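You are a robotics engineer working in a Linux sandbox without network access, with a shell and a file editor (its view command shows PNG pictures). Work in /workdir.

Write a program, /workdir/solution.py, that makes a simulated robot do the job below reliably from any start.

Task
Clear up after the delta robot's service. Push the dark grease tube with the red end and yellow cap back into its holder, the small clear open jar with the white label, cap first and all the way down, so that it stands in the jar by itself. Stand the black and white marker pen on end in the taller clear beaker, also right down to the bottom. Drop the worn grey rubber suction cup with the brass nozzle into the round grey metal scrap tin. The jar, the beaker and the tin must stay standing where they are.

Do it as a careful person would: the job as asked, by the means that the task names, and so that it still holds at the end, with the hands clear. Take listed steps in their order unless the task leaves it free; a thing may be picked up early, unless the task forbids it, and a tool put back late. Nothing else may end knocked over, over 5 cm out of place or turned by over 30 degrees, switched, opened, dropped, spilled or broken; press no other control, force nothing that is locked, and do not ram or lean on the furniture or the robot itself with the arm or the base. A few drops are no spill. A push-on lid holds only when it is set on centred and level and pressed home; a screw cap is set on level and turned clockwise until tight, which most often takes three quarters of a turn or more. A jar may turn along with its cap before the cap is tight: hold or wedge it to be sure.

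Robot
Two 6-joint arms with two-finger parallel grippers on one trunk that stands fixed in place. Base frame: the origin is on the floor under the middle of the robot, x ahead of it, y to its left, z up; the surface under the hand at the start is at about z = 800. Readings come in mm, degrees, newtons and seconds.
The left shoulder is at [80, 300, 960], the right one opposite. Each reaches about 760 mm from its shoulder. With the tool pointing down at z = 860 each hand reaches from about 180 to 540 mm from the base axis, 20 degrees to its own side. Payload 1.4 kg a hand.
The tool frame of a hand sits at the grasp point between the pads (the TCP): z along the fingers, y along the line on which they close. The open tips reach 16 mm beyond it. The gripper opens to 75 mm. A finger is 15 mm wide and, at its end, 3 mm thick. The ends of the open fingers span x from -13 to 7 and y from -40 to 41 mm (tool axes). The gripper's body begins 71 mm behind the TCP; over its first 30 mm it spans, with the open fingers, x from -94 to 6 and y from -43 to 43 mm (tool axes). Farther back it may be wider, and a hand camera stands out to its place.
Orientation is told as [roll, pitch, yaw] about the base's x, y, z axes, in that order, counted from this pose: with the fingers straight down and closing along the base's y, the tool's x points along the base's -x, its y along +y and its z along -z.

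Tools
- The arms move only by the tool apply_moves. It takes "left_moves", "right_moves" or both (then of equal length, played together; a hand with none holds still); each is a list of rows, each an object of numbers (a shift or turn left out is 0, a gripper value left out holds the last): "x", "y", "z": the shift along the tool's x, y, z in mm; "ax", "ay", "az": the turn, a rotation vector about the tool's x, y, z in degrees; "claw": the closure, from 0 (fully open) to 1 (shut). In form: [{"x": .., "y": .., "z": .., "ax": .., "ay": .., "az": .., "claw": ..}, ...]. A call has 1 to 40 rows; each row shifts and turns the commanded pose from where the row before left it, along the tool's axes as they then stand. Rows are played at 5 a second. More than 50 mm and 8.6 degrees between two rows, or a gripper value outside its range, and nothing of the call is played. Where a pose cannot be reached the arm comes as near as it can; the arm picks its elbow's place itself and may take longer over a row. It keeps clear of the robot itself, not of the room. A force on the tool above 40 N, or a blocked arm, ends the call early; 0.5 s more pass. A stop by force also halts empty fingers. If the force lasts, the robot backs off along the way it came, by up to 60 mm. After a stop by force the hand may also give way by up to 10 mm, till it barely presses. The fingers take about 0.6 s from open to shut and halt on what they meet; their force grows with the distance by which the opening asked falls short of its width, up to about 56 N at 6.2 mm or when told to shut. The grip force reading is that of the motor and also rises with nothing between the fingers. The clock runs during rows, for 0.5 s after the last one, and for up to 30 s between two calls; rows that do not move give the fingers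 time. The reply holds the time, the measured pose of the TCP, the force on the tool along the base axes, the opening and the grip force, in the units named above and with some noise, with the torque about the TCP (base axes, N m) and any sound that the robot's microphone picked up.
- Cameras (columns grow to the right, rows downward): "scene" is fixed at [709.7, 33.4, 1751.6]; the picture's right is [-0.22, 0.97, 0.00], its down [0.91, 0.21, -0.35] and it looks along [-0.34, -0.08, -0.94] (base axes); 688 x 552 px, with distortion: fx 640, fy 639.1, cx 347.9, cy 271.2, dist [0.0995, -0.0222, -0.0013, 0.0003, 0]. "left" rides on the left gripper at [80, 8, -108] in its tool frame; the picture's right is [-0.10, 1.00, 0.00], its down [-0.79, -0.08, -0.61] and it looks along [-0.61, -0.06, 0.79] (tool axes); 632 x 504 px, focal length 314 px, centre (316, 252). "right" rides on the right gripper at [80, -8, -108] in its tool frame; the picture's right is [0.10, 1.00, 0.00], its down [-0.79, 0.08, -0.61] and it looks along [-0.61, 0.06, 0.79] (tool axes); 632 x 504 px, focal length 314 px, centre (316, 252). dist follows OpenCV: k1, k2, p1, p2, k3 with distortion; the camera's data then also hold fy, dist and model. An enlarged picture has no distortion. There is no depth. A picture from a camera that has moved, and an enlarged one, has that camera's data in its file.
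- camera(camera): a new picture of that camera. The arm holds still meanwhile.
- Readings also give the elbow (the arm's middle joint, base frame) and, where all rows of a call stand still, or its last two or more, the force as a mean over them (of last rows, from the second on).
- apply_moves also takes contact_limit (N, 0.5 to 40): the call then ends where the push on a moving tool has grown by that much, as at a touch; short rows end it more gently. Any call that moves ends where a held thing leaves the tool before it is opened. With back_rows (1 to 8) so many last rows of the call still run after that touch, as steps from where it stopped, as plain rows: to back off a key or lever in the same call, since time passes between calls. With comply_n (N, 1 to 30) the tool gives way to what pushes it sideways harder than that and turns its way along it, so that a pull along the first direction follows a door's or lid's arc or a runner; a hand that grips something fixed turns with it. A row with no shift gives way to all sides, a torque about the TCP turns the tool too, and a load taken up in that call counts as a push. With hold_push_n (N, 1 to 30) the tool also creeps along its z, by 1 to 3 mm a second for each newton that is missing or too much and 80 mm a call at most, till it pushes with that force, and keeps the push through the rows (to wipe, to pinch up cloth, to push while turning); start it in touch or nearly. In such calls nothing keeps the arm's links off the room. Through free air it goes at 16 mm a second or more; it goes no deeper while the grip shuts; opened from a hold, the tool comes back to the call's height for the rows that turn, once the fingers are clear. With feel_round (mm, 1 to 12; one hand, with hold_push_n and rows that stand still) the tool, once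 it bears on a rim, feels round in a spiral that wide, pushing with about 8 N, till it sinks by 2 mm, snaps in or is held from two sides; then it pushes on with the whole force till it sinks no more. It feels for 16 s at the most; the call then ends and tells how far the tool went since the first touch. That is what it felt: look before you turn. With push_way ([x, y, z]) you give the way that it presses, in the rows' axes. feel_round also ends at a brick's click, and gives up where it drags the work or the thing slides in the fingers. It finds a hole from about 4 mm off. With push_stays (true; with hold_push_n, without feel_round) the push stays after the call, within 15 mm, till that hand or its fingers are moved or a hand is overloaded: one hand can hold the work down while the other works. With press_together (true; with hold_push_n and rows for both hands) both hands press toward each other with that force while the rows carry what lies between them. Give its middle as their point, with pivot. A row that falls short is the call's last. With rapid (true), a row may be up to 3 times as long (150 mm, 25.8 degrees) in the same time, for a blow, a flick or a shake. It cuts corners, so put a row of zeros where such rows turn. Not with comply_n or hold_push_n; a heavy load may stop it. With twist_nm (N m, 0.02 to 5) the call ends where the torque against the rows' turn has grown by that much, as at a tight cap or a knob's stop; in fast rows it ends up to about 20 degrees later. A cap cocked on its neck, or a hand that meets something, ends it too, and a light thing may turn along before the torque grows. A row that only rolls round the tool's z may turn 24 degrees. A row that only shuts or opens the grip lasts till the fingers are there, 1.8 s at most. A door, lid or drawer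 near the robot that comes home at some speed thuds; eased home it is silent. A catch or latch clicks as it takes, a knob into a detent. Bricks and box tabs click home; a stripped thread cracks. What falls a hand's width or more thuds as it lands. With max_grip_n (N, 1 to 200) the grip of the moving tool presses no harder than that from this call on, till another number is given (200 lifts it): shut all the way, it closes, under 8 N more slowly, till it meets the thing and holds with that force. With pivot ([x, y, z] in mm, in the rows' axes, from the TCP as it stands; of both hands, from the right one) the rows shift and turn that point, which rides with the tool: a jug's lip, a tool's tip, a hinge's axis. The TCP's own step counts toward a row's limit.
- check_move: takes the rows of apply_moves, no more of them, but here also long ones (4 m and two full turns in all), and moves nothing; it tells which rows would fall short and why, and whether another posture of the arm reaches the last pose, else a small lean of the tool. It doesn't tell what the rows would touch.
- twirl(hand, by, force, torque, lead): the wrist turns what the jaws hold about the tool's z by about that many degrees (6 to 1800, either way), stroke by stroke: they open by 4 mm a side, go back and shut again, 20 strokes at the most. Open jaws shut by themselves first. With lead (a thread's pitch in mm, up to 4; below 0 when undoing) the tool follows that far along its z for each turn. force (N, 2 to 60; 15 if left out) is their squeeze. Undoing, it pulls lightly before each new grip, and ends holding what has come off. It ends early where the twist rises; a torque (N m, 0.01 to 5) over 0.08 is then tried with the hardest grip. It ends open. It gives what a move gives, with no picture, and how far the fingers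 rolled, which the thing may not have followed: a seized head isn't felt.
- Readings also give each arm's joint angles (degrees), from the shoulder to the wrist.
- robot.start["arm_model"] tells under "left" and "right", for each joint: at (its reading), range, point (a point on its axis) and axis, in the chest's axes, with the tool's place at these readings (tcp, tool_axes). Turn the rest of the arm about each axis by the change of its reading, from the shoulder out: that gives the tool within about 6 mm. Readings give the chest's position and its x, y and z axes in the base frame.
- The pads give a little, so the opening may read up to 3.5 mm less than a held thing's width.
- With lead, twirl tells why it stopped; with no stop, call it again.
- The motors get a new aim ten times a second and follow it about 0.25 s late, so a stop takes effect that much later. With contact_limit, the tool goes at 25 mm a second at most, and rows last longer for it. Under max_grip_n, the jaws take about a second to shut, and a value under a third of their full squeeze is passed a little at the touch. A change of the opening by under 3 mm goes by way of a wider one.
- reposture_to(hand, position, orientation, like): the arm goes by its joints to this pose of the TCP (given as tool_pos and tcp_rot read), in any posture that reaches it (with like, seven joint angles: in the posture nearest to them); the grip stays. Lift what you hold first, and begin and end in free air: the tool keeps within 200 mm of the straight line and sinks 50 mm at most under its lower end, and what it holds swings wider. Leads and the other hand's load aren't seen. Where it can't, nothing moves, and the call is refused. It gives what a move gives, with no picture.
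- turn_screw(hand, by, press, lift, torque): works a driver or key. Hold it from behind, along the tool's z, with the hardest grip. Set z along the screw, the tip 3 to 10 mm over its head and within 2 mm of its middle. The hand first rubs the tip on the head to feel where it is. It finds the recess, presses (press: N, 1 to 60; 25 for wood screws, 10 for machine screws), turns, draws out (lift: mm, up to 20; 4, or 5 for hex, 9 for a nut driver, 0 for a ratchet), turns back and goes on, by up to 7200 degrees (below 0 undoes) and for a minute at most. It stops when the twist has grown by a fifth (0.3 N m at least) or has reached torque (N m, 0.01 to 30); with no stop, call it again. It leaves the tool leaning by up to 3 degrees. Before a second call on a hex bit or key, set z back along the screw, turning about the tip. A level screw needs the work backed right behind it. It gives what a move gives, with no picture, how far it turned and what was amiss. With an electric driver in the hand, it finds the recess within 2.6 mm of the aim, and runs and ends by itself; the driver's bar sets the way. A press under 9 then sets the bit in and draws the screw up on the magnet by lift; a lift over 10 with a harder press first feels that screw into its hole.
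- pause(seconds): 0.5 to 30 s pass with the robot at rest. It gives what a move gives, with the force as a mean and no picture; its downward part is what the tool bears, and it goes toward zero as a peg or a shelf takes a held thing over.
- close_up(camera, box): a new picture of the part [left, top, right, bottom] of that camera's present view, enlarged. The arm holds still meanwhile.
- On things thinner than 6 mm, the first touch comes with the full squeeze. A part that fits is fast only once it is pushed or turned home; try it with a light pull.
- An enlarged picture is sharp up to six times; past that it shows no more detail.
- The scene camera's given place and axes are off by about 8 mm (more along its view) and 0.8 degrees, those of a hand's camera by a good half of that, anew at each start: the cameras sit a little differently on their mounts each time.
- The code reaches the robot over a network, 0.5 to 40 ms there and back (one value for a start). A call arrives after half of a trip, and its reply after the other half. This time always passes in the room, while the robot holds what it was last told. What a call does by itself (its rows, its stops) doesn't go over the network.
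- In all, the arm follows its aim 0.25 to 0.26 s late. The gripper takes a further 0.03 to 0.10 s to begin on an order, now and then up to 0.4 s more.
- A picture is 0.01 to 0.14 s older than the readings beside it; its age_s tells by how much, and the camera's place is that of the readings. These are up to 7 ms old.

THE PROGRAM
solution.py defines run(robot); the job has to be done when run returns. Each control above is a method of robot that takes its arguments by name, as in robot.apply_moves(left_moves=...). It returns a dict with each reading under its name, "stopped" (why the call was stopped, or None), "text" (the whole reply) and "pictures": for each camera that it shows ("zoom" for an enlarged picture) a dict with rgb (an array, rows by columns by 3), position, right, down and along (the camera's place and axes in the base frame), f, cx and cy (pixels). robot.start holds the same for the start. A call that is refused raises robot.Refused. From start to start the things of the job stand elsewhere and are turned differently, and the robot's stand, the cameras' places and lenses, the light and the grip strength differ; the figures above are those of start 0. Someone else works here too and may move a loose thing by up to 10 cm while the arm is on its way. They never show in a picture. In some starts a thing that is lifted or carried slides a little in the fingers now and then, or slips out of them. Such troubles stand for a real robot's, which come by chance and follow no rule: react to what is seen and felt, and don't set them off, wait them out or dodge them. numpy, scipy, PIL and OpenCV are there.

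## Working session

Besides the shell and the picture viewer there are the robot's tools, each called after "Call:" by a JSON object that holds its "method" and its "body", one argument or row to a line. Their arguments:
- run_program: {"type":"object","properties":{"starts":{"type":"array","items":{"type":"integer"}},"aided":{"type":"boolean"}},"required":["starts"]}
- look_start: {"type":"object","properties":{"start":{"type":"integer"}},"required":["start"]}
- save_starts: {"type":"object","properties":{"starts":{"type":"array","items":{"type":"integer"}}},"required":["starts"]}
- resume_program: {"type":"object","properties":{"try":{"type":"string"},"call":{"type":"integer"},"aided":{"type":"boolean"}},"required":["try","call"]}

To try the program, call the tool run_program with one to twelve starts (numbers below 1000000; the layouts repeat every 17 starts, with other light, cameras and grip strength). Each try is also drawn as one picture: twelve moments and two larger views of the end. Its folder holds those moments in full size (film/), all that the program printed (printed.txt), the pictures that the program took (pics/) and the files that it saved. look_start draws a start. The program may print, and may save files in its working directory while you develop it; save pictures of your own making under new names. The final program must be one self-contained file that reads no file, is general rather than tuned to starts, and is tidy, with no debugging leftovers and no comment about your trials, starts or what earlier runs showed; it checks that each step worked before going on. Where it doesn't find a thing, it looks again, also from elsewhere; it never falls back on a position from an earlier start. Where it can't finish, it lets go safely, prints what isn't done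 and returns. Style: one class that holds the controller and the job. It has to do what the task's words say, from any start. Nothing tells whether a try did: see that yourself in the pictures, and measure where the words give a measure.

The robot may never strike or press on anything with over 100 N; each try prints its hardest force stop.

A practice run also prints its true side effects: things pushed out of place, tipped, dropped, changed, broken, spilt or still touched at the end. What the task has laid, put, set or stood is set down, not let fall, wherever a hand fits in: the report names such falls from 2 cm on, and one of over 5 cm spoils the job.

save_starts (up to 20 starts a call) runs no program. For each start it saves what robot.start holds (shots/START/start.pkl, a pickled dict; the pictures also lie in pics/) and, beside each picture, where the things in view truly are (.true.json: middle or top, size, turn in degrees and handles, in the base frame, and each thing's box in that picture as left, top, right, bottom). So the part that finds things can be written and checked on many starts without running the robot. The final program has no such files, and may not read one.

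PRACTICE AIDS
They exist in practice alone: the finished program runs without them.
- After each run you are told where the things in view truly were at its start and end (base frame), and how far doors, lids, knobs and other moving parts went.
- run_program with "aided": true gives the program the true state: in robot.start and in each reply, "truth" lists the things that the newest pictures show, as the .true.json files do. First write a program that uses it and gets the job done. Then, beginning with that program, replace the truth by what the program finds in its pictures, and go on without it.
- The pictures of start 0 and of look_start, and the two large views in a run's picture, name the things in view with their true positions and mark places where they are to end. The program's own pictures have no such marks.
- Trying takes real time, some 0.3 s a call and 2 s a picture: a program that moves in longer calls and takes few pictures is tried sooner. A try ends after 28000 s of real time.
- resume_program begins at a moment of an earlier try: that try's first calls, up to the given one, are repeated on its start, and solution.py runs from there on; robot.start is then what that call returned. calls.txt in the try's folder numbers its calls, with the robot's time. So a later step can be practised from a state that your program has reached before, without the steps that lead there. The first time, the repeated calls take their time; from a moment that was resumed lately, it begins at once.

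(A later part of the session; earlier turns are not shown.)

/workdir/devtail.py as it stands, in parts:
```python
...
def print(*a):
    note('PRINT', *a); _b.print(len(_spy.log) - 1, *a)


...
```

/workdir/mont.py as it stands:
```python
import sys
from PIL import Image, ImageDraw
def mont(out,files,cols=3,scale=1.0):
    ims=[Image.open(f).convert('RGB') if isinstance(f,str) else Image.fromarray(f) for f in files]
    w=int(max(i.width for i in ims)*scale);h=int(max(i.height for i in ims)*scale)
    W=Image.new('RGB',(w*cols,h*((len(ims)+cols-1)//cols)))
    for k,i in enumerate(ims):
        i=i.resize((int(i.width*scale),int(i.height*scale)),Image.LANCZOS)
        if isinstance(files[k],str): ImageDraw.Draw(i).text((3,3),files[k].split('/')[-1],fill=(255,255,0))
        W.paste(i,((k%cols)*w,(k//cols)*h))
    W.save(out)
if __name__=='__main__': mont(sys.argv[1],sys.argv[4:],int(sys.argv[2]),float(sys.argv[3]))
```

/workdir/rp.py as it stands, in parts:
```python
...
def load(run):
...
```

```bash
cd /workdir && cat src/p5.py; cat devtail.py; cat build.sh
```

```text
    def look(self, camera, *names):
        """Takes a picture, learns from it, and tells for each named thing what check does."""
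        view = self.picture(camera)
        self.learn(view, skip=names)
        return [self.check(view, name) for name in names]

    def search(self, name):
        """Looks for a thing in a new view of the scene, with any load moved aside, then from each free hand."""
        for hand in filter(self.load, HANDS):
            carried, held = self.load(hand)
            self.travel(hand, raised(self.taken_from[carried] @ inv(held), 130))
        if self.find(self.picture("scene"), name):
            return True
        for hand, side in HANDS.items():
            if not self.load(hand):
                for heading in (45, 15):
                    self.travel(hand, shifted([400, side * (300 - 5 * heading), 1070]) @ pointing(-side * heading, 30), FULL_GAP)
                    view = self.picture(hand)
                    self.learn(view)
                    if self.find(view, name):
                        break
                self.park(hand)
                if name in self.things or self.find(self.picture("scene"), name):
                    return True
        return False

    def survey(self, *needed):
        """Brings the things on the table up to date; the needed ones have to be found."""
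        view = self.picture("scene")
        for name in ("jar", "tin", "cup", "pen", "tube", "beaker"):
            if name in self.put_away or self.holding(name):
                continue
            if name not in self.things or self.check(view, name) == "gone":
                self.find(view, name)
        for name in needed:
            if name not in self.things and not self.search(name):
                raise RuntimeError(f"the {name} is not to be seen")
        for name in self.put_away:
            if HOLDERS[name] in self.things and apart(self.pose(name), self.pose(HOLDERS[name]))[0] > 150:
                self.presume_inside(name)
        if self.panel is None or not any(map(self.load, HANDS)):
            self.panel = panel_in(view, self.camera("scene"))
            self.trays = trays_in(view, self.camera("scene"), {name: self.pose(name) for name in self.things})

    def presume_inside(self, name):
        self.believe(name, raised(self.pose(HOLDERS[name]), FLOOR), (10, 10, 3, 10, 10, 90))

    def is_inside(self, name):
        """Whether a thing is seen down in its holder."""
        holder = HOLDERS[name]
        if name == "cup":
            view = self.picture("scene", holder)
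            filled = dark_spot(view, self.in_camera("scene", holder, self.state)) > 12
            if not filled or self.find(self.picture("scene"), name):
                return False
            self.presume_inside(name)
            return True
        poses, deviations = poses_inside(name, self.pose(holder))
        for camera in ("scene", *HANDS):
            for score, pose in self.candidates(self.picture(camera, holder), name, poses, deviations, scaled=False)[:1]:
                if score > GOOD[name] and stands_inside(name, pose, self.pose(holder)):
                    self.believe(name, pose, (3, 3, 3, 3, 3, 3))
                    return True
        return False

    # Moving

    def room(self, hand, tools, gap, load=None):
        """The clearance of an arm and its load at these tool poses; a degree of slack in the joints counts as 2 mm."""
        arm = self.arms[hand]
        angles = solve(arm, tools)
        room = 2 * slack(arm, angles - self.state[self.slots[hand, "zeros"]])
        reached = room > 0
        if not reached.any():
            return room
        parts = arm_parts(arm, angles[reached], gap)
        if load:
            parts.append(placed(tools[reached] @ load[1], filling(load[0])))
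        balls = np.concatenate(parts, -2)
        points, (x, y, z, radii) = balls[..., :3], np.moveaxis(balls, -1, 0)
        clear = np.minimum(z - TABLE + 12 * (radii < 6), np.hypot(np.maximum(430 - x, 0), np.maximum(430 - abs(y), 0)))
        for name, thing in self.things.items():
            if thing.hand != hand:
                clear = np.minimum(clear, distance_to(name, apply(inv(self.pose(name)), points)))
        if self.panel is not None:
            cells = np.clip((points[..., :2] - MAP_CORNER) // MAP_CELL, 0, np.subtract(self.trays.shape, 1)).astype(int)
            trays = np.hypot(self.trays[cells[..., 0], cells[..., 1]], np.maximum(z - TABLE - TRAY_HEIGHT, 0))
            clear = np.min([clear, trays, distance_to_panel(apply(inv(self.panel), points))], 0)
        other = self.tool(other_hand(hand))
        for centre, radius in (([-10, 0, -20], 60), ([-44, 0, -110], 85), ([84, 0, -113], 35)):
            clear = np.minimum(clear, np.linalg.norm(points - apply(other, centre), axis=-1) - radius)
        room[reached] = np.minimum(room[reached], (clear - radii).min(-1))
        return room

    def play(self, hand, aims, gap=None, rest=1, **options):
        """Sends the arm through these aims; gives why it stopped early, or None."""
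        steps = untwist(inv(np.stack([self.aim[hand], *aims])[:-1]) @ aims)
        rows = [dict(zip(("x", "y", "z", "ax", "ay", "az"), step.tolist())) for step in steps] + [{} for _ in range(rest)]
        if gap is not None:
            rows[0]["claw"] = float(np.clip(1 - gap / FULL_GAP, 0, 1))
        for first in range(0, len(rows), 40):
            reply = self.robot.apply_moves(**{hand + "_moves": rows[first:first + 40]}, **options)
            self.read(reply)
            if reply["stopped"]:
                self.aim[hand] = self.reading[hand]
                return reply["stopped"]
        self.aim[hand] = aims[-1]
        return None

    def follow(self, hand, path, pace, gap=None, exact=True):
        """Takes the tool along true poses at pace mm a row, then corrects for the soft joints if it has to be exact."""
        wanted = self.reading_for(hand, path[-1])
        shifts, angles = apart(path[:-1], path[1:])
        way = np.r_[0, np.cumsum(np.maximum(shifts, 5 * angles) + 1e-6)]
        lead = inv(self.reading[hand]) @ self.aim[hand] if way[-1] < 120 else np.eye(4)
        aims = path @ between(inv(path[0]) @ self.aim[hand], inv(path[-1]) @ wanted @ lead, way / way[-1])
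        ramp = np.minimum(np.arange(1, way[-1] // pace + 3), 2.5)
        marks = np.cumsum(np.minimum(ramp, ramp[::-1]))
        places = np.interp(marks / marks[-1] * way[-1], way, np.arange(len(way)))
        before = np.minimum(places.astype(int), len(way) - 2)
        stopped = self.play(hand, aims[before] @ twist((places - before)[:, None] * untwist(inv(aims[before]) @ aims[before + 1])), gap)
        for _ in range(3 if exact else 0):
            shift, angle = apart(self.reading[hand], wanted)
            if stopped or shift < 1.2 and angle < 0.8 or shift > 20 or angle > 6:
                break
            stopped = self.play(hand, (self.aim[hand] @ inv(self.reading[hand]) @ wanted)[None])
        if stopped or apart(self.reading[hand], wanted)[0] > 20:
            raise RuntimeError(f"the {hand} arm did not get where it should: {stopped or 'it fell short'}")

    def go(self, hand, goal, pace=12, **options):
        self.follow(hand, between(self.tool(hand), goal, np.array([0, 1])), pace, **options)

    def travel(self, hand, goal, gap=None):
        """Goes to a pose by the shortest of many arcs that keeps clear of everything."""
        arm, load, shares = self.arms[hand], self.load(hand), np.linspace(0, 1, 33)
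        ends = np.stack([self.tool(hand), goal])
        line = tool_at(arm, np.linspace(*solve(arm, ends), len(shares)))
        line = line @ between(*(inv(line[[0, -1]]) @ ends), shares)
        width = self.gap[hand] if load else max(self.gap[hand], gap or 0)
        first, last = self.room(hand, ends, width, load)
        wanted = np.minimum(np.minimum(first + 100 * shares, last + 100 * (1 - shares)) - 2, 28)
        early, late, back, aside = grid(*[(0, 30, 70, 130, 200)] * 2, (0, -50, -120), (0, -90, 90))
        order = np.argsort(early + late + 1.5 * abs(back) + 2 * abs(aside))
        humps = 6.75 * np.stack([shares * (1 - shares) ** 2, shares ** 2 * (1 - shares)])
        best = np.inf, None
        for batch in np.array_split(order, 9):
            level = np.multiply.outer(np.c_[back, aside][batch], humps.sum(0) / 1.69)
            paths = shifted(np.stack([level[:, 0], level[:, 1], np.c_[early, late][batch] @ humps], -1)) @ line
            lacks = np.maximum(wanted - self.room(hand, paths, width, load), 0).max(1).round()
            best = min(best, (lacks.min(), paths[lacks.argmin()]), key=lambda entry: entry[0])
            if best[0] == 0:
                break
        if best[0] > 18:
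            raise RuntimeError(f"there is no clear way for the {hand} arm")
        self.follow(hand, best[1], 18 if load else 28, gap, exact=False)

    def park(self, hand):
        """Takes a hand out of the way, to where its camera overlooks the table."""
        goal = shifted([255, 280 * HANDS[hand], 1020]) @ pointing(-35 * HANDS[hand], 52)
        if apart(self.tool(hand), goal)[0] > 25:
            self.travel(hand, goal, None if self.load(hand) else FULL_GAP)

    def set_gap(self, hand, gap, force=200):
        self.play(hand, self.aim[hand][None], gap, rest=3, max_grip_n=force)

    # The job

    def settings(self, hand, name, held):
        """The ways to set a held thing into its holder, as (cost, heading, lean, drop), cheapest first."""
        holder = self.pose(HOLDERS[name])
        heading, lean, drop = grid(np.arange(-120, 121, 10), *SETTINGS[name])
        tools = setting_pose(name, held, holder, heading, lean, drop)
        rise = length(HOLDERS[name]) + HOVER - drop
        gap = width_in(name, held) + RELEASE[name]
        room = self.room(hand, np.stack([tools, raised(tools, rise / 2), raised(tools, rise), withdrawn(tools)]), gap).min(0)
        tilt = np.degrees(np.arccos(np.minimum(abs((tools @ held)[:, 2, 2]), 1)))
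        costs = crowding(room) + self.strain(hand, tools) + 0.25 * drop + tilt * (0.06 if name == "cup" else 0.5)
        return [(costs[i], heading[i], lean[i], drop[i]) for i in np.argsort(costs) if room[i] > 3]

    def strain(self, hand, tools):
        """A small cost for an arm that reaches far, or whose wrist is swung or rolled far."""
        angles = solve(self.arms[hand], tools) - self.arms[hand].at
        return 0.03 * abs(angles[..., 4]) + 0.015 * abs(angles[..., 5]) + 0.05 * np.maximum(15 - angles[..., 2], 0)

    def grasps(self, hand, name):
        """The ways to take a thing, cheapest first."""
        pose = self.pose(name)
        heading, pitch, hold, spare = grid(headings_for(name, pose), np.arange(-45, 61, 5), HOLDS[name], (32, 22))
        tools = grasp_pose(name, pose, heading, pitch, hold)
        helds = inv(tools) @ pose
        widths = np.array([width_in(name, held) for held in helds])
        gaps, room = np.minimum(widths.round() + spare, FULL_GAP), np.zeros(len(tools))
        for gap in np.unique(gaps):
            room[gaps == gap] = self.room(hand, backed(tools[gaps == gap], [[0], [25], [STANDOFF]]), gap).min(0)
        standing, askew = abs(pose[2, 2]) > 0.8, abs(helds[:, 1, 2])
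        costs = crowding(room) + self.strain(hand, tools) + 0.3 * widths + 0.1 * abs(pitch - 40 * standing)
        if name == "cup":
            costs += askew * (30 - 24 * askew) + 6 * (hold != HOLDS[name][0 if standing else 1])
        return [Record(cost=costs[i], hand=hand, heading=heading[i], pitch=pitch[i], hold=hold[i], gap=gaps[i], held=helds[i])
                for i in np.argsort(costs) if room[i] > 3]

    def choose_grasp(self, name):
        """The grasp that is cheapest together with the setting down that it allows; that cost is infinite for none."""
        grasps = sorted((grasp for hand in HANDS for grasp in self.grasps(hand, name)), key=lambda grasp: grasp.cost)
        best, onward = (np.inf, grasps[0] if grasps else None), {}
        for grasp in grasps:
            if grasp.cost >= best[0]:
                break
            key = grasp.hand, grasp.hold, *np.round(grasp.held[:3, 2], 1)
            if key not in onward:
                onward[key] = min(self.settings(grasp.hand, name, grasp.held), default=[np.inf])[0]
            best = min(best, (grasp.cost + onward[key], grasp), key=lambda entry: entry[0])
        return best

    def grasp_now(self, name, grasp):
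        """The pose of a grasp on the thing as it is now believed to lie."""
        pose = self.pose(name)
        heading = min(headings_for(name, pose), key=lambda heading: abs((heading - grasp.heading + 180) % 360 - 180))
        return grasp_pose(name, pose, heading, grasp.pitch, grasp.hold)

    def pick(self, name, grasp):
        """Closes in on a thing step by step, looking before each, takes it and lifts it."""
        hand = grasp.hand
        planned = self.grasp_now(name, grasp)
        self.travel(hand, backed(planned, STANDOFF), grasp.gap)
        for distance in (STANDOFF, 30, 0, 0):
            status, = self.look(hand, name)
            if distance == STANDOFF and status != "there":
                status, = self.look("scene", name)
            goal = self.grasp_now(name, grasp)
            shift, angle = apart(planned, goal)
            if status == "gone" or shift > (12 if distance == 0 else 40) or angle > 15:
                raise RuntimeError(f"the {name} is no longer where it was")
            planned = goal
            if apart(self.tool(hand), backed(goal, distance))[0] > (8 if distance else 1.5):
                self.go(hand, backed(goal, distance), exact=distance < STANDOFF)
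        width = width_in(name, grasp.held)
        self.set_gap(hand, width + 14, SQUEEZE[name])
        self.set_gap(hand, 0, SQUEEZE[name])
        if not width * 0.45 - 2 < self.gap[hand] < width + 16:
            self.set_gap(hand, grasp.gap)
            raise RuntimeError(f"the fingers did not close on the {name}")
        self.taken_from[name] = self.pose(name)
        self.believe(name, centred(name, inv(self.tool(hand)) @ self.pose(name)), HELD_DOUBT, hand)
        self.go(hand, raised(self.tool(hand), 35), exact=False)

    def check_load(self, hand, name):
        """Makes sure that a thing is still held, and sees how it lies in the fingers now."""
        if self.gap[hand] < 1.5:
            del self.things[name]
            raise RuntimeError(f"the {name} has slipped out")
        self.loosen(name, (1, 0.2, 1, 0.5, 2, 0.5))
        view = self.picture(hand)
        self.check(view, name)
        return view

    def check_holder(self, view, holder):
        """Makes sure from a hand's view and the other cameras that a holder is where it is believed to be."""
        before = self.pose(holder)
        self.learn(view, skip=[name for name, thing in self.things.items() if thing.hand or name == holder])
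        statuses = [self.check(view, holder), *self.look(other_hand(view.camera), holder), *self.look("scene", holder)]
        gone = statuses[2] == "gone" or "gone" in statuses and "there" not in statuses and holder != "beaker"
        if gone or apart(before, self.pose(holder))[0] > 15:
            raise RuntimeError(f"the {holder} is no longer where it was")

    def place(self, hand, name):
        """Brings a held thing over its holder, lowers it in step by step, looking before each, and lets go."""
        holder = HOLDERS[name]
        self.check_load(hand, name)
        ways = self.settings(hand, name, self.load(hand)[1])
        if not ways:
            self.put_down(hand, name)
            raise RuntimeError(f"the {name} cannot be brought into the {holder} as it was held")
        _, heading, lean, drop = ways[0]

        def target(height):
            return setting_pose(name, self.load(hand)[1], self.pose(holder), heading, lean, height)

        rim = length(holder) - FLOOR
        self.travel(hand, target(rim + HOVER))
        for height in (rim + 8, max(rim - 25, drop), max(drop, 2)):
            self.check_holder(self.check_load(hand, name), holder)
            if height > rim:
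                self.go(hand, target(rim + HOVER), exact=False)
            self.go(hand, target(height), pace=8)
        if drop == 0:
            self.go(hand, raised(self.tool(hand), -PRESS), pace=4, exact=False)
        self.check_load(hand, name)
        self.release(hand, name)
        self.put_away.add(name)

    def spot_for(self, hand, name):
        """The tool setting a held thing on a free spot as it rested before, if possible where it is easy to take."""
        held, before = self.load(hand)[1], self.taken_from[name]
        x, y, turn = grid(np.arange(370, 531, 40), np.arange(-240, 281, 40), np.arange(-90, 91, 30))
        centre = apply(before, middle(name)) * [1, 1, 0]
        tools = shifted(np.c_[x, y, 0 * x]) @ about("z", turn) @ shifted(-centre) @ before @ inv(held)
        room = np.minimum(self.room(hand, raised(tools, 25), self.gap[hand], (name, held)),
                          self.room(hand, np.stack([tools, withdrawn(tools)]), self.gap[hand] + RELEASE[name]).min(0))
        order = np.argsort(crowding(room) + 0.02 * apart(self.tool(hand), tools)[0])
        tools, costs = tools[order[room[order] > 3]][:60:3], []
        if not len(tools):
            raise RuntimeError(f"there is no free spot for the {name}")
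        for tool in tools if HOLDERS[name] in self.things else ():
            self.believe(name, tool @ held, np.ones(6))
            costs.append(self.choose_grasp(name)[0])
        self.believe(name, held, HELD_DOUBT, hand)
        return tools[np.argmin(costs or 0)]

    def put_down(self, hand, name):
        tool = self.spot_for(hand, name)
        self.travel(hand, raised(tool, 35))
        self.go(hand, raised(tool, 2), pace=8)
        self.go(hand, raised(self.tool(hand), -PRESS / 2), pace=4, exact=False)
        self.release(hand, name)

    def release(self, hand, name):
        pose = self.pose(name)
        self.set_gap(hand, self.gap[hand] + RELEASE[name])
        self.believe(name, pose, (4, 4, 3, 5, 5, 5))
        self.go(hand, withdrawn(self.tool(hand)), exact=False)

    def recover(self):
        """Backs the hands away from whatever they are near."""
        for hand in HANDS:
            load, tool = self.load(hand), self.tool(hand)
            if load and self.gap[hand] < 1.5:
                del self.things[load[0]]
            elif load:
                self.go(hand, raised(tool, max(TABLE + 125 - lowest(load[0], self.pose(load[0])), 1)), exact=False)
                continue
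            if tool[0, 3] > 290 or tool[2, 3] < 970:
                self.go(hand, withdrawn(tool), exact=False)
            self.park(hand)

    def is_done(self, name):
        """Looks over the table and tells whether a thing is in its holder."""
        self.recover()
        self.survey(HOLDERS[name])
        if name in self.things and name not in self.put_away:
            return False
        if self.is_inside(name):
            self.put_away.add(name)
            return True
        self.put_away.discard(name)
        self.things.pop(name, None)
        return False

    def bring(self, name):
        """Takes a thing to its holder, from the table or from the hand that has it."""
        if name not in self.things:
            self.survey(name, HOLDERS[name])
        if not self.holding(name):
            _, grasp = self.choose_grasp(name)
            if grasp is None:
                raise RuntimeError(f"neither hand can get at the {name}")
            self.pick(name, grasp)
        hand = self.holding(name)
        self.place(hand, name)
        self.park(hand)

    def stow(self, name):
        """Works at one thing till it is seen in its holder; gives what stood in the way if that fails."""
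        trouble = "it is not seen there"
        for attempts_left in range(ATTEMPTS, -1, -1):
            try:
                if self.is_done(name):
                    return None
                if attempts_left:
                    self.bring(name)
                elif self.holding(name):
                    self.put_down(self.holding(name), name)
                    self.recover()
            except (RuntimeError, self.robot.Refused) as error:
                trouble = self.noted(error)
        if name not in self.things and HOLDERS[name] in self.things:
            self.presume_inside(name)
            self.put_away.add(name)
        return trouble

    def noted(self, error):
        return str(error)

    def prepare(self):
        """Finds each hand's camera by its fingers, clears the view, and sees the table with all cameras."""
        for hand in HANDS:
            view = make_view(self.robot.start["pictures"][hand])
            view.camera = hand
            found = self.fit(view, "fingers")
            if found.score > 0.5:
                self.absorb(view, "fingers", found)
        for hand in HANDS:
            self.go(hand, shifted([-100, 0, 10]) @ self.tool(hand), pace=25, exact=False)
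            self.park(hand)
        self.survey()
        for hand in HANDS:
            self.look(hand)

    def run(self):
        self.prepare()
        troubles = {name: self.stow(name) for name in HOLDERS}
        for name, holder in HOLDERS.items():
            trouble = troubles[name] or self.stow(name)
            if trouble:
                print(f"Not done: the {name} is not in the {holder}: {trouble}.")


def run(robot):
    Job(robot).run()


# ---- development harness ----
import pickle as _pickle, time as _time, traceback as _tb, builtins as _b
np.set_printoptions(precision=1, suppress=True, linewidth=200)
_NAMES = {'grease tube': 'tube', 'nut jar': 'jar', 'marker pen': 'pen', 'water beaker': 'beaker', 'worn suction cup': 'cup', 'scrap tin': 'tin'}
_lines = []
def note(*a): _lines.append(' '.join(str(x) for x in a))
def print(*a):
    note('PRINT', *a); _b.print(len(_spy.log) - 1, *a)


class Spy:
    def __init__(s, robot):
        s.r = robot; s.Refused = robot.Refused; s.log = [('start', None, robot.start)]; s.truth = {}
        s.start = robot.start; s.take(robot.start)
    def take(s, o):
        for t in o.get('truth', []):
            if t['name'] in _NAMES: s.truth[_NAMES[t['name']]] = t
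    def __getattr__(s, name):
        def call(**k):
            o = getattr(s.r, name)(**k); s.take(o)
            c = dict(o); c.pop('text', None)
            if o.get('pictures'):
                c['pictures'] = {a: {**p, 'rgb': None} for a, p in o['pictures'].items()}
            s.log.append((name, k, c)); n = len(s.log) - 1
            if name == 'apply_moves':
                h = 'left' if 'left_moves' in k else 'right'
                extra = [l for l in o['text'].split('\n') if not l.startswith(('left', 'right', 'chest', 'time'))]
                note(f'#{n} move', h, len(k[h + '_moves']), 'rows t', o['time'], 'pos', np.array(o[h + '_tool_pos']), 'F', np.array(o[h + '_force']), 'gap', o[h + '_finger_gap'], o[h + '_finger_force'], o['stopped'] or '', extra or '')
            else: note(f'#{n}', name, k)
            return o
        return call


class Dev(Job):
    def err(s, name):
        t = _spy.truth.get(name)
        if t is None or name not in s.things: return ''
        p = s.pose(name)
        return f"err {apply(p, middle(name)) - t['centre']} tilt {np.degrees(np.arccos(np.clip(p[2, 2], -1, 1))):.0f}/{t['tilt']}"
    def fit(s, view, name, leeway=None):
        f = super().fit(view, name, leeway)
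        if f.seen > 0.2: s.fits = getattr(s, 'fits', []) + [f"{name}{'+' if leeway else ''} {f.score:.2f}/{f.seen:.2f}"]
        return f
    def noted(s, e):
        print('TROUBLE', str(e)[:150]); return str(e)
    def put_down(s, hand, name):
        print('PUTDOWN', name); super().put_down(hand, name)
    def flush(s):
        r = ' '.join(getattr(s, 'fits', [])); s.fits = []; return r
    def absorb(s, view, name, found, gate=30):
        r = super().absorb(view, name, found, gate)
        if not r: note('     gated', name)
        return r
    def learn(s, view, skip=()):
        super().learn(view, skip); note('     learn', view.camera, s.flush())
    def check(s, view, name):
        r = super().check(view, name); note('     check', view.camera, r, s.flush(), s.err(name)); return r
    def confirm(s, camera, name, pose, dev):
        r = super().confirm(camera, name, pose, dev); note('     confirm', name, r, apply(pose, middle(name)), s.err(name)); return r
    def candidates(s, view, name, poses, dev, **k):
        r = super().candidates(view, name, poses, dev, **k); note('     cands', name, [(round(float(a), 2), *[int(v) for v in apply(p, middle(name))]) for a, p in r[:4]]); return r
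    def is_inside(s, name):
        r = super().is_inside(name); note('INSIDE', name, r, s.err(name)); return r
    def pick(s, name, g):
        note('GRASP', name, {k: (round(float(v), 1) if k != 'hand' else v) for k, v in vars(g).items() if k != 'held'}, np.array(s.settings(g.hand, name, g.held)[:1]), s.err(name)); super().pick(name, g)
    def follow(s, hand, path, pace, *a, **k):
        try: super().follow(hand, path, pace, *a, **k)
        finally: note('     reached', hand, 'off', untwist(inv(path[-1]) @ s.tool(hand)), 'lead', untwist(inv(s.reading[hand]) @ s.aim[hand]))
    def release(s, hand, name):
        note('RELEASE', name, s.err(name), 'truth', _spy.truth.get(name, {}).get('centre'), 'holder', s.err(HOLDERS[name])); super().release(hand, name)


def run(robot):
    global _spy
    _spy = Spy(robot); t = _time.process_time()
    try:
        Dev(_spy).run()
    except Exception:
        note(_tb.format_exc()); _b.print(_tb.format_exc()[-900:])
    _b.print('calls', len(_spy.log), 'cpu', round(_time.process_time() - t))
    open('notes.txt', 'w').write('\n'.join(_lines))
    _spy.log[0] = ('start', None, {**robot.start, 'pictures': {a: {**p, 'rgb': None} for a, p in robot.start['pictures'].items()}})
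    _pickle.dump(_spy.log, open('log.pkl', 'wb'))
#!/bin/bash
cd /workdir; cat src/p1.py src/p2.py src/p3.py src/p4.py src/p5.py > solution.py
[ "$1" = final ] || cat devtail.py >> solution.py
python3 -c "import ast;ast.parse(open('/workdir/solution.py').read())"
```

```bash
cd /workdir && cat rp.py; python3 -c "
import pickle, numpy as np
np.set_printoptions(precision=2, suppress=True, linewidth=200)
log=pickle.load(open('runs/011_start7/log.pkl','rb'))
for n,k,c in log:
    print(n)
    if k:
        for r in k.get('left_moves',[]): print('   ',{a:round(b,2) for a,b in r.items()})
    print({a:b for a,b in c.items() if a not in('pictures','truth','arm_model')})
"; ls runs/011_start7 runs/011_start7/*
```

```text
"""replay a run with its own program up to a call; gives the job's state"""
import pickle,glob,os,sys,numpy as np
from PIL import Image
def load(run):
    L=pickle.load(open(f'runs/{run}/log.pkl','rb'))
    files=sorted(f for f in glob.glob(f'runs/{run}/pics/*.png') if not os.path.basename(f).startswith('000'))
    k=0
    for i,(n,a,o) in enumerate(L):
        for c,p in (o.get('pictures') or {}).items():
            if i==0: p['file']=f'runs/{run}/pics/000_{c}.png'
            else:
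                p['file']=files[k]; k+=1
                assert p['file'].endswith(c+'.png'),(i,c,p['file'])
    return L
def fill(o):
    o=dict(o)
    if o.get('pictures'): o['pictures']={c:{**p,'rgb':np.array(Image.open(p['file']).convert('RGB'))} for c,p in o['pictures'].items()}
    return o
class Halt(BaseException): pass
class Rob:
    class Refused(Exception): pass
    def __init__(s,L,stops,cb): s.L=L; s.i=0; s.stops=stops; s.start=fill(L[0][2]); s.cb=cb
    def __getattr__(s,name):
        def call(**k):
            if s.i in s.stops: s.cb(s.i)
            if s.i>=max(s.stops): raise Halt
            s.i+=1; assert s.L[s.i][0]==name,(s.i,name,s.L[s.i][0])
            return fill(s.L[s.i][2])
        return call
def states(run,*stops):
    """the job's state just before the call after each stop"""
    import copy
    todo=[n for n in stops if not os.path.exists(f'tmp/st_{run}_{n}.pkl')]
    if todo:
        L=load(run); ns={}
        exec(open(f'runs/{run}/solution.py').read().split('# ---- development harness')[0],ns)
        def cb(i): pickle.dump({k:v for k,v in vars(job).items() if k!='robot'},open(f'tmp/st_{run}_{i}.pkl','wb'))
        ns['print']=lambda *a:None
        job=ns['Job'](Rob(L,todo,cb))
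        try: job.run(); cb(len(L)-1)
        except Halt: pass
    return [pickle.load(open(f'tmp/st_{run}_{n}.pkl','rb')) for n in stops]
def job_at(Job,run,n):
    j=Job.__new__(Job); vars(j).update(states(run,n)[0]); return j
def surveys(run):
    import re
    t=open(f'runs/{run}/notes.txt').read()
    return [int(m) for m in re.findall(r"#(\d+) camera \{'camera': 'scene'\}\n\s+check scene \w+ jar",t)]
start
{'stopped': None, 'text': 'time: 0.0\nleft_tool_pos: [305.6, 300.2, 883.9]\nleft_tcp_rot: [0.4, 0.0, -0.5]\nleft_force: [-0.2, -0.4, 0.1]\nleft_moment: [0.02, 0.0, 0.01]\nleft_finger_gap: 75.0\nleft_finger_force: 0.0\nleft_joint angles: [0.3, 8.0, 0.0, 118.4, 53.6, 90.4, -0.2]\nleft_elbow: [117.1, 300.1, 1220.9]\nright_tool_pos: [399.2, -301.7, 884.7]\nright_tcp_rot: [-0.1, -0.5, 0.1]\nright_force: [-0.2, -0.4, 0.6]\nright_moment: [-0.02, -0.01, 0.0]\nright_finger_gap: 75.0\nright_finger_force: 0.0\nright_joint angles: [-0.2, 26.8, 0.0, 93.2, 59.5, 90.1, -0.3]\nright_elbow: [198.9, -300.0, 1196.1]\nchest position: [0.0, -0.1, 960.0]\nchest axes: [[1.0, 0.0, 0.0], [0.0, 1.0, 0.0], [0.0, 0.0, 1.0]]', 'time': 0.0, 'left_tool_pos': [305.6, 300.2, 883.9], 'left_tcp_rot': [0.4, 0.0, -0.5], 'left_force': [-0.2, -0.4, 0.1], 'left_moment': [0.02, 0.0, 0.01], 'left_finger_gap': 75.0, 'left_finger_force': 0.0, 'left_joint angles': [0.3, 8.0, 0.0, 118.4, 53.6, 90.4, -0.2], 'left_elbow': [117.1, 300.1, 1220.9], 'right_tool_pos': [399.2, -301.7, 884.7], 'right_tcp_rot': [-0.1, -0.5, 0.1], 'right_force': [-0.2, -0.4, 0.6], 'right_moment': [-0.02, -0.01, 0.0], 'right_finger_gap': 75.0, 'right_finger_force': 0.0, 'right_joint angles': [-0.2, 26.8, 0.0, 93.2, 59.5, 90.1, -0.3], 'right_elbow': [198.9, -300.0, 1196.1], 'chest position': [0.0, -0.1, 960.0], 'chest axes': [[1.0, 0.0,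 0.0], [0.0, 1.0, 0.0], [0.0, 0.0, 1.0]]}
apply_moves
    {'x': 9.1, 'y': -0.07, 'z': -0.93, 'ax': 0.0, 'ay': 0.01, 'az': 0.0}
    {'x': 18.21, 'y': -0.15, 'z': -1.86, 'ax': 0.0, 'ay': 0.02, 'az': 0.0}
    {'x': 22.76, 'y': -0.18, 'z': -2.31, 'ax': 0.0, 'ay': 0.03, 'az': 0.0}
    {'x': 22.76, 'y': -0.18, 'z': -2.3, 'ax': 0.0, 'ay': 0.03, 'az': 0.0}
    {'x': 18.21, 'y': -0.15, 'z': -1.83, 'ax': 0.0, 'ay': 0.02, 'az': 0.0}
    {'x': 9.11, 'y': -0.07, 'z': -0.91, 'ax': 0.0, 'ay': 0.01, 'az': 0.0}
    {}
{'stopped': None, 'time': 1.9, 'left_tool_pos': [218.8, 299.3, 895.4], 'left_tcp_rot': [0.4, -0.3, -0.5], 'left_force': [3.1, 1.2, 0.5], 'left_moment': [-0.02, -0.06, -0.01], 'left_finger_gap': 75.0, 'left_finger_force': 0.1, 'left_joint angles': [0.6, -12.5, 0.0, 135.2, 57.0, 90.4, 0.1], 'left_elbow': [23.1, 299.9, 1218.0], 'left hand out of reach, approached as far as the arm can': "row 6 (row 6: the arm would meet the robot's body; short by 9.0 mm and 0.0 degrees)", 'right_tool_pos': [399.3, -301.9, 884.8], 'right_tcp_rot': [-0.1, -0.5, 0.1], 'right_force': [0.3, 0.3, -0.3], 'right_moment': [-0.02, -0.02, 0.0], 'right_finger_gap': 75.0, 'right_finger_force': 0.0, 'right_joint angles': [-0.2, 26.7, 0.0, 93.2, 59.5, 90.1, -0.3], 'right_elbow': [199.0, -301.0, 1196.1], "left joints allow a turn about the tool's z of": [120.0, -120.0], 'chest position': [0.0, -0.1, 960.0], 'chest axes': [[1.0, 0.0, 0.0], [0.0, 1.0, 0.0], [0.0, 0.0, 1.0]]}
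apply_moves
    {'x': -2.61, 'y': -0.95, 'z': -3.14, 'ax': 1.52, 'ay': -1.43, 'az': 0.83, 'claw': 0.0}
    {'x': -5.41, 'y': -1.86, 'z': -6.41, 'ax': 2.84, 'ay': -3.02, 'az': 1.75}
    {'x': -7.21, 'y': -2.3, 'z': -8.16, 'ax': 3.15, 'ay': -4.01, 'az': 2.38}
    {'x': -7.75, 'y': -2.28, 'z': -8.23, 'ax': 2.71, 'ay': -4.21, 'az': 2.58}
    {'x': -8.26, 'y': -2.26, 'z': -8.26, 'ax': 2.26, 'ay': -4.34, 'az': 2.78}
    {'x': -8.75, 'y': -2.23, 'z': -8.26, 'ax': 1.84, 'ay': -4.41, 'az': 2.98}
    {'x': -9.22, 'y': -2.19, 'z': -8.21, 'ax': 1.43, 'ay': -4.43, 'az': 3.17}
    {'x': -9.66, 'y': -2.14, 'z': -8.13, 'ax': 1.05, 'ay': -4.4, 'az': 3.36}
    {'x': -10.08, 'y': -2.1, 'z': -8.02, 'ax': 0.69, 'ay': -4.32, 'az': 3.54}
    {'x': -10.48, 'y': -2.04, 'z': -7.85, 'ax': 0.38, 'ay': -4.22, 'az': 3.71}
    {'x': -10.87, 'y': -1.97, 'z': -7.64, 'ax': 0.1, 'ay': -4.09, 'az': 3.87}
    {'x': -9.01, 'y': -1.47, 'z': -5.88, 'ax': -0.1, 'ay': -3.16, 'az': 3.21}
    {'x': -4.64, 'y': -0.65, 'z': -2.82, 'ax': -0.1, 'ay': -1.54, 'az': 1.64}
    {}
{'stopped': None, 'time': 2.6, 'left_tool_pos': [218.8, 299.3, 895.3], 'left_tcp_rot': [0.4, -0.3, -0.5], 'left_force': [2.2, 0.7, 0.6], 'left_moment': [0.0, 0.02, -0.02], 'left_finger_gap': 75.0, 'left_finger_force': 0.0, 'left_joint angles': [0.6, -12.5, 0.0, 135.2, 57.0, 90.4, 0.1], 'left_elbow': [23.1, 299.9, 1218.0], 'left hand out of reach, approached as far as the arm can': "row 1 (row 1: the arm would meet the robot's body; short by 3.0 mm and 2.0 degrees)", 'right_tool_pos': [399.3, -301.9, 884.8], 'right_tcp_rot': [-0.1, -0.5, 0.1], 'right_force': [1.3, -0.5, -0.5], 'right_moment': [0.01, -0.03, -0.01], 'right_finger_gap': 75.0, 'right_finger_force': 0.1, 'right_joint angles': [-0.2, 26.7, 0.0, 93.2, 59.5, 90.1, -0.3], 'right_elbow': [199.0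, -301.0, 1196.1], "left joints allow a turn about the tool's z of": [120.0, -120.0], 'chest position': [0.0, -0.1, 960.0], 'chest axes': [[1.0, 0.0, 0.0], [0.0, 1.0, 0.0], [0.0, 0.0, 1.0]]}
runs/011_start7/calls.txt
runs/011_start7/film.png
runs/011_start7/log.pkl
runs/011_start7/notes.txt
runs/011_start7/printed.txt
runs/011_start7/solution.py

runs/011_start7:
calls.txt
film
film.png
log.pkl
notes.txt
pics
printed.txt
solution.py

runs/011_start7/film:
00_0s.png
01_0s.png
02_0s.png
03_0s.png
04_0s.png
05_0s.png
06_3s.png
07_3s.png
08_3s.png
09_3s.png
10_3s.png
11_3s.png

runs/011_start7/pics:
000_left.json
000_left.png
000_right.json
000_right.png
000_scene.json
000_scene.png
```

```bash
cd /workdir && grep -n -E "INSIDE|PRINT|cands|confirm|RELEASE|GRASP" runs/011_start8/notes.txt | cut -c1-220
```

```text
10:     cands jar [(0.77, 469, 142, 815)]
12:     confirm jar True [470. 143. 834.] err [-12.2  18.8  -0. ] tilt 0/0
13:     cands tin [(0.76, 577, 24, 809)]
15:     confirm tin True [577.2  24.7 830. ] err [-11.7  19.    0. ] tilt 0/0
16:     cands cup [(0.9, 470, -62, 817)]
18:     confirm cup True [470.1 -62.2 823. ] err [-9.6 17.2 -0. ] tilt 0/0
19:     cands pen [(0.82, 364, -3, 800), (0.82, 364, -3, 800), (0.58, 692, -273, 793), (0.52, 723, -272, 801)]
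21:     confirm pen True [364.2  -3.6 809. ] err [-7.8 15.8  0. ] tilt 90/0
22:     cands tube [(0.75, 404, 261, 886), (0.73, 407, 263, 879)]
24:     confirm tube True [404.5 261.4 875. ] err [-11.   12.6   0. ] tilt 0/0
25:     cands beaker [(0.88, 580, -107, 826)]
27:     confirm beaker True [ 580.1 -107.8  849.8] err [-6.6 15.4 -0.3] tilt 0/0
39:GRASP tube {'cost': 12.9, 'hand': 'left', 'heading': 271.3, 'pitch': 20.0, 'hold': 105.0, 'gap': 43.0} [[  1.3 -20.    0.    0. ]] err [-9.   8.5  0. ] tilt 0/0
120:RELEASE tube err [-9.6  9.3  0.5] tilt 0/0 truth [480.0, 118.0, 879.0] holder err [-9.1  7.4 -0.1] tilt 0/0
133:     cands tube [(0.67, 471, 126, 878), (0.67, 471, 126, 878), (0.4, 468, 125, 878), (0.34, 471, 125, 878)]
134:INSIDE tube True err [-8.9  7.2 -0.1] tilt 0/0
141:GRASP pen {'cost': 13.2, 'hand': 'right', 'heading': 90.6, 'pitch': 0.0, 'hold': 117.0, 'gap': 48.0} [[ 3.9 20.   0.   0. ]] err [-6.7  5.5 -0.1] tilt 90/0
218:RELEASE pen err [-5.3  7.4 -0.3] tilt 1/92 truth [580.0, -124.0, 872.0] holder err [-4.5  6.9  0.1] tilt 0/0
230:     cands pen [(0.64, 576, -118, 872), (0.53, 547, -117, 869), (0.48, 575, -118, 872)]
231:INSIDE pen True err [-4.4  5.7  1.2] tilt 1/90
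237:GRASP cup {'cost': 14.0, 'hand': 'right', 'heading': 15.0, 'pitch': 40.0, 'hold': 30.0, 'gap': 74.0} [[ 14.1  20.  -70.   46. ]] err [-6.1  5.7 -0.2] tilt 0/0
316:RELEASE cup err [-8.   6.5 -0.6] tilt 30/28 truth [578.0, 2.0, 878.0] holder err [-6.4  8.5 -0.2] tilt 1/0
328:     cands cup []
329:     cands cup [(0.49, 532, 167, 819)]
331:     confirm cup True [532.5 167.2 820.4] err [-67.3 162.6 -16.6] tilt 103/13
332:INSIDE cup False err [-67.3 162.6 -16.6] tilt 103/13
336:     cands cup []
337:     cands cup [(0.49, 532, 167, 819), (0.37, 576, 315, 827)]
339:     confirm cup True [532.5 167.2 820.4] err [-66.8 162.7 -16.6] tilt 103/13
341:PRINT TROUBLE neither hand can get at the cup
347:PRINT TROUBLE neither hand can get at the cup
353:PRINT TROUBLE neither hand can get at the cup
359:PRINT TROUBLE neither hand can get at the cup
365:PRINT TROUBLE neither hand can get at the cup
377:     cands tube [(0.66, 471, 126, 878), (0.65, 471, 126, 878), (0.4, 468, 125, 878), (0.34, 471, 125, 878)]
378:INSIDE tube True err [-8.4  7.2 -0. ] tilt 0/0
385:     cands pen [(0.63, 577, -118, 872), (0.52, 547, -117, 869), (0.48, 576, -118, 872), (0.45, 547, -118, 870)]
386:INSIDE pen True err [-3.4  5.5  1.3] tilt 0/90
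387:PRINT Not done: the cup is not in the tin: neither hand can get at the cup.
```

```bash
cd /workdir && sed -n 320,345p runs/011_start8/notes.txt | cut -c1-220; ls runs/011_start8/pics | tail -30 | tr '\n' ' '; echo; grep -n -B12 -A12 "TROUBLE" runs/011_start9/notes.txt | cut -c1-330; cat lib.py | head -60
```

```text
#138 move right 20 rows t 163.3 pos [ 265.3 -282.4 1016. ] F [1.3 0.9 1.1] gap 75.0 0.1  
     reached right off [-3.4 -2.5  1.4  0.5 -0.1 -0.5] lead [ 2.8  3.  -1.2 -0.5  0.2  0.4]
#139 camera {'camera': 'scene'}
     check scene there jar 0.73/0.80 jar+ 0.72/0.80 err [-8.4  7.3 -0. ] tilt 0/0
     check scene there tin 0.80/1.00 tin+ 0.80/1.00 err [-5.8  8.1 -0.3] tilt 1/0
     check scene there beaker 0.78/1.00 beaker+ 0.81/1.00 err [-3.2  6.8  0.1] tilt 0/0
#140 close_up {'camera': 'scene', 'box': [329, 192, 467, 303]}
#141 camera {'camera': 'scene'}
     cands cup []
     cands cup [(0.49, 532, 167, 819)]
#142 close_up {'camera': 'scene', 'box': [244, 183, 382, 293]}
     confirm cup True [532.5 167.2 820.4] err [-67.3 162.6 -16.6] tilt 103/13
INSIDE cup False err [-67.3 162.6 -16.6] tilt 103/13
#143 camera {'camera': 'scene'}
     check scene there jar 0.73/0.80 jar+ 0.73/0.80 err [-8.4  7.3 -0. ] tilt 0/0
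     check scene there tin 0.79/1.00 tin+ 0.79/1.00 err [-5.7  8.  -0.3] tilt 1/0
     cands cup []
     cands cup [(0.49, 532, 167, 819), (0.37, 576, 315, 827)]
#144 close_up {'camera': 'scene', 'box': [244, 183, 382, 293]}
     confirm cup True [532.5 167.2 820.4] err [-66.8 162.7 -16.6] tilt 103/13
     check scene there beaker 0.79/1.00 beaker+ 0.82/1.00 err [-3.2  6.7  0.1] tilt 0/0
PRINT TROUBLE neither hand can get at the cup
#145 camera {'camera': 'scene'}
     check scene there jar 0.73/0.80 jar+ 0.73/0.80 err [-8.4  7.4 -0. ] tilt 0/0
     check scene there tin 0.79/1.00 tin+ 0.79/1.00 err [-5.6  8.  -0.3] tilt 1/0
     check scene there cup 0.58/0.60 cup+ 0.57/0.60 err [-66.8 162.7 -16.6] tilt 103/13
159_scene.json 159_scene.png 160_zoom.json 160_zoom.png 161_scene.json 161_scene.png 162_zoom.json 162_zoom.png 163_scene.json 163_scene.png 164_zoom.json 164_zoom.png 165_scene.json 165_scene.png 166_scene.json 166_scene.png 167_scene.json 167_scene.png 168_scene.json 168_scene.png 169_scene.json 169_scene.png 170_scene.json 170_scene.png 171_zoom.json 171_zoom.png 172_scene.json 172_scene.png 173_zoom.json 173_zoom.png 
161-#69 camera {'camera': 'right'}
162-     learn right cup 0.72/1.00
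163-     check right there pen 0.74/0.64 pen+ 0.76/0.63 err [ 1.7 -3.  -0.2] tilt 90/0
164-#70 move right 3 rows t 81.9 pos [ 372.2 -122.7  814.5] F [ 0.5 -2.9  4.9] gap 50.0 0.0  
165-#71 move right 2 rows t 82.8 pos [ 372.1 -122.6  814.4] F [ 2.7 -3.1  5.3] gap 50.0 0.0  
166-#72 move right 2 rows t 83.7 pos [ 372.  -122.6  814.4] F [ 3.8 -4.2  8.1] gap 50.0 0.0  
167-#73 move right 2 rows t 84.7 pos [ 371.9 -122.4  814.4] F [ 2.7 -5.1  8.1] gap 50.0 0.0  
168-     reached right off [-0.5  1.7 -1.7 -0.4 -0.1  0.1] lead [  4.5 -17.3  14.6   3.4  -0.4  -0.9]
169-#74 move right 4 rows t 86.4 pos [ 366.1 -121.5  814.1] F [ 1.1 -4.7  8.1] gap 31.4 0.1  
170-#75 move right 4 rows t 88.3 pos [ 365.9 -120.6  814.3] F [-0.3 -3.4  6.9] gap 19.6 26.0  
171-#76 move right 5 rows t 89.8 pos [ 353.9 -119.9  830. ] F [ 0.2  0.6 -1.9] gap 19.6 26.5  
172-     reached right off [ -2.3 -11.7  19.9   2.9  -0.9  -0.3] lead [ 4.6  0.  -5.6 -0.8  0.8 -0.3]
173:PRINT TROUBLE the right arm did not get where it should: it fell short
174-#77 move right 12 rows t 92.8 pos [ 356.2 -119.6  941. ] F [ 0.2  0.  -2.1] gap 19.6 26.8  
175-     reached right off [ 0.5  1.1 -0.2  0.2 -0.  -0.1] lead [ 4.  -0.7 -5.4 -1.   0.8 -0.3]
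176-#78 camera {'camera': 'scene'}
177-     check scene there jar 0.69/0.92 jar+ 0.69/0.92 err [ 0.7 -1.7  0. ] tilt 0/0
178-     check scene there tin 0.81/1.00 tin+ 0.82/1.00 err [ 3.1 -1.6  0.1] tilt 0/0
179-     check scene there cup 0.71/1.00 cup+ 0.71/1.00 err [ 1.7 -3.3  0. ] tilt 0/0
180-     check scene there beaker 0.86/1.00 beaker+ 0.87/1.00 err [ 1.6 -2.5 -0.3] tilt 0/0
181-#79 camera {'camera': 'right'}
182-     check right there pen 0.71/0.56 pen+ 0.71/0.53 err [ 1.1 -4.2  0.5] tilt 92/3
183-#80 move right 40 rows t 101.9 pos [ 510.1  -57.4 1039.7] F [ 0.7 -0.6  1.1] gap 19.6 27.0  
184-#81 move right 3 rows t 103.0 pos [ 515.6  -57.1 1033.1] F [-0.5  0.4  1.8] gap 19.6 26.1  
185-     reached right off [-3.1  0.2 -1.6  0.2 -0.2  0.3] lead [ 2.9  0.1  1.6 -0.2  0.2 -0.3]
import pickle,time,json,glob,sys,os
exec(''.join(open(f'/workdir/src/p{i}.py').read() for i in (1,2,3,4,5) if os.path.exists(f'/workdir/src/p{i}.py')))
from mont import mont
np.set_printoptions(precision=2,suppress=True,linewidth=170)
NAMES={'grease tube':'tube','nut jar':'jar','marker pen':'pen','water beaker':'beaker','worn suction cup':'cup','scrap tin':'tin'}
def centres(ts): return {NAMES[t['name']]:np.array(t['centre'],float) for t in ts if t['name'] in NAMES}
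def overlay(view,things,scale=1):
    im=np.clip(view.rgb*150,0,255).astype(np.uint8)
    im[view.free==0]=im[view.free==0]//2+np.array([0,0,40],np.uint8)
    im=cv2.resize(im,None,fx=scale,fy=scale,interpolation=cv2.INTER_CUBIC)
    col=[(0,255,0),(255,0,255),(0,0,255),(0,255,255),(0,255,0)]
    for n,T in things.items():
        if apply(T,middle(n))[2]<20: continue
        e=edges_seen(n,T,0.02)
        for u,k in zip(pixels(view,apply(T,e.points)),e.kinds):
            if np.abs(u).max()<3000: cv2.circle(im,tuple(np.round(((u+.5)*scale-.5)*16).astype(int)),16,col[k],-1,cv2.LINE_AA,4)
    return im
```

```bash
cd /workdir && grep -n -B22 -A22 "TROUBLE" runs/011_start4/notes.txt | cut -c1-250; python3 -c "
import pickle,glob
for i in range(37):
    s=pickle.load(open(f'shots/{i}/start.pkl','rb')); print(i, s['left_tool_pos'], s['right_tool_pos'])
"
```

```text
134-     check scene there jar 0.68/0.87 jar+ 0.68/0.87 err [ 6.5 -3.5  0. ] tilt 0/0
135-     check scene there tin 0.77/1.00 tin+ 0.78/1.00 err [ 7.9 -6.5  0.1] tilt 0/0
136-     check scene there cup 0.79/1.00 cup+ 0.78/1.00 err [ 5.5 -6.2  0. ] tilt 0/0
137-     check scene there pen 0.77/1.00 pen+ 0.78/1.00 err [ 5.5 -3.9 -0.2] tilt 90/0
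138-     check scene there beaker 0.87/1.00 beaker+ 0.87/1.00 err [ 5.6 -5.1 -0.3] tilt 0/0
139-GRASP pen {'cost': 13.4, 'hand': 'right', 'heading': 269.5, 'pitch': -10.0, 'hold': 18.0, 'gap': 50.0} [[ 1. 30.  0.  0.]] err [ 5.5 -4.  -0.2] tilt 90/0
140-#58 move right 28 rows t 71.8 pos [ 373.6 -134.   888.1] F [-3.4 -2.1 -0.1] gap 49.9 0.0  
141-     reached right off [-0.3 -2.1 -1.2  0.3  0.1 -0.1] lead [ 0.5  2.5  1.3 -0.2 -0.1  0.1]
142-#59 camera {'camera': 'right'}
143-     learn right cup 0.71/1.00 beaker 0.71/0.78
144-     check right there pen 0.74/0.65 pen+ 0.73/0.65 err [ 4.7 -3.7 -0.2] tilt 90/0
145-#60 camera {'camera': 'right'}
146-     learn right cup 0.71/1.00 beaker 0.71/0.78
147-     check right there pen 0.74/0.65 pen+ 0.73/0.65 err [ 4.7 -3.7 -0.2] tilt 90/0
148-#61 move right 6 rows t 74.0 pos [ 378.1 -123.5  850.8] F [-0.8 -1.9  2.4] gap 49.9 0.0  
149-#62 move right 2 rows t 74.9 pos [ 372.4 -125.   846.4] F [ 0.6 -0.3  1. ] gap 49.9 0.1  
150-#63 move right 2 rows t 75.8 pos [ 371.9 -124.3  846.2] F [ 0.1 -1.3  0.1] gap 49.9 0.1  
151-#64 move right 2 rows t 76.7 pos [ 370.7 -125.4  846.3] F [-0.5 -0.4  0.8] gap 49.9 0.1  
152-     reached right off [-0.8 -2.1  1.2  0.5 -0.2 -0.1] lead [ 0.6  0.5  0.  -0.1 -0.1 -0. ]
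153-#65 camera {'camera': 'right'}
154-     learn right cup 0.69/1.00 beaker 0.70/0.54
155-     check right gone pen 0.01/0.68 pen+ 0.25/0.70 err [-15.5  62.5  -0.2] tilt 90/0
156:PRINT TROUBLE the pen is no longer where it was
157-#66 move right 8 rows t 79.1 pos [ 368.3 -133.3  905.6] F [ 0.5  0.  -0.8] gap 49.9 0.0  
158-     reached right off [ 1.2 -3.   6.9  0.9 -0.5  0.2] lead [ 0.2  3.8 -6.9 -1.   0.3 -0.2]
159-#67 move right 28 rows t 85.2 pos [ 254.  -276.8 1021.2] F [1.2 1.2 1.9] gap 74.9 0.1  
160-     reached right off [-0.  -0.4 -1.6  0.2  0.2  0.4] lead [ 0.4 -0.1  1.5 -0.3 -0.2 -0.4]
161-#68 camera {'camera': 'scene'}
162-     check scene there jar 0.68/0.87 jar+ 0.68/0.87 err [ 5.4 -3.   0. ] tilt 0/0
163-     check scene there tin 0.77/1.00 tin+ 0.77/1.00 err [ 6.8 -5.9  0.1] tilt 0/0
164-     check scene there cup 0.78/1.00 cup+ 0.78/1.00 err [ 4.4 -5.7  0. ] tilt 0/0
165-     check scene gone pen 0.03/1.00 pen+ 0.11/0.62 err [-15.5  62.5  -0.2] tilt 90/0
166-     cands pen [(0.8, 391, -139, 815), (0.78, 391, -139, 816)]
167-#69 close_up {'camera': 'scene', 'box': [350, 247, 498, 366]}
168-     confirm pen True [ 391.9 -139.4  809. ] err [ 4.  -4.6 -0. ] tilt 90/0
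169-     check scene there beaker 0.88/1.00 beaker+ 0.88/1.00 err [ 4.5 -4.6 -0.3] tilt 0/0
170-GRASP pen {'cost': 13.3, 'hand': 'right', 'heading': 270.6, 'pitch': -10.0, 'hold': 18.0, 'gap': 50.0} [[ 1.1 30.   0.   0. ]] err [ 4.  -4.7 -0. ] tilt 90/0
171-#70 move right 27 rows t 92.8 pos [ 390.6 -200.5  888.1] F [-3.6 -1.2  0. ] gap 49.9 0.0  
172-     reached right off [-0.7 -3.5 -1.9 -0.1  0.4 -0.1] lead [ 0.8  3.5  1.9  0.1 -0.4  0.1]
173-#71 camera {'camera': 'right'}
174-     learn right cup 0.82/1.00 beaker 0.80/0.34
175-     check right there pen 0.78/0.68 pen+ 0.76/0.67 err [ 3.8 -4.6 -0. ] tilt 90/0
176-#72 camera {'camera': 'right'}
177-     learn right cup 0.81/1.00 beaker 0.79/0.35
178-     check right there pen 0.78/0.67 pen+ 0.78/0.67 err [ 3.8 -4.5 -0. ] tilt 90/0
0 [398.3, 301.4, 884.9] [396.9, -299.4, 884.1]
1 [397.6, 297.4, 884.7] [397.5, -299.3, 884.4]
2 [398.9, 301.7, 885.7] [396.6, -300.5, 884.8]
3 [397.5, 300.6, 885.7] [396.6, -297.7, 884.1]
4 [396.6, 300.0, 885.4] [397.5, -299.2, 884.6]
5 [399.4, 300.4, 885.4] [397.0, -300.0, 884.5]
6 [397.3, 300.8, 886.1] [399.3, -297.3, 884.6]
7 [305.6, 300.2, 883.9] [399.2, -301.7, 884.7]
8 [309.0, 299.6, 885.0] [396.3, -297.5, 884.2]
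9 [398.1, 301.3, 884.6] [394.3, -302.3, 884.6]
10 [397.8, 300.5, 885.8] [398.1, -302.5, 884.5]
11 [306.1, 300.1, 885.8] [397.9, -303.0, 884.7]
12 [398.8, 301.4, 884.3] [396.5, -303.5, 884.3]
13 [397.3, 302.4, 885.3] [398.6, -302.6, 884.4]
14 [398.1, 297.4, 884.4] [398.5, -299.7, 884.5]
15 [306.2, 298.1, 886.0] [397.5, -299.9, 885.7]
16 [398.2, 299.4, 886.3] [399.3, -299.1, 884.5]
17 [398.3, 301.1, 885.1] [397.0, -299.4, 884.0]
18 [397.8, 298.9, 885.6] [397.5, -301.0, 884.8]
19 [399.0, 300.2, 885.6] [396.5, -302.7, 884.5]
20 [396.6, 301.0, 884.9] [396.7, -299.9, 884.1]
21 [396.6, 300.4, 885.2] [397.5, -302.9, 884.6]
22 [399.4, 303.4, 885.1] [396.9, -300.0, 884.2]
23 [396.8, 300.3, 885.2] [399.3, -299.9, 884.6]
24 [306.1, 300.2, 884.4] [399.2, -301.8, 884.5]
25 [308.6, 300.3, 885.3] [396.4, -297.6, 884.2]
26 [398.0, 302.6, 884.8] [394.2, -302.4, 884.6]
27 [397.9, 300.7, 885.6] [398.1, -299.8, 884.4]
28 [305.9, 300.1, 884.7] [398.0, -300.0, 884.5]
29 [399.1, 303.0, 884.5] [396.5, -303.2, 884.1]
30 [397.2, 301.6, 885.0] [398.7, -302.7, 884.4]
31 [398.1, 303.0, 885.0] [398.4, -301.6, 884.3]
32 [306.3, 300.6, 885.2] [397.4, -299.8, 884.5]
33 [397.7, 300.4, 885.6] [398.9, -301.3, 884.4]
34 [398.2, 299.5, 884.3] [396.9, -299.4, 884.2]
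35 [397.6, 300.8, 885.0] [397.4, -299.3, 884.0]
36 [398.6, 302.0, 885.2] [396.6, -299.9, 884.2]
```

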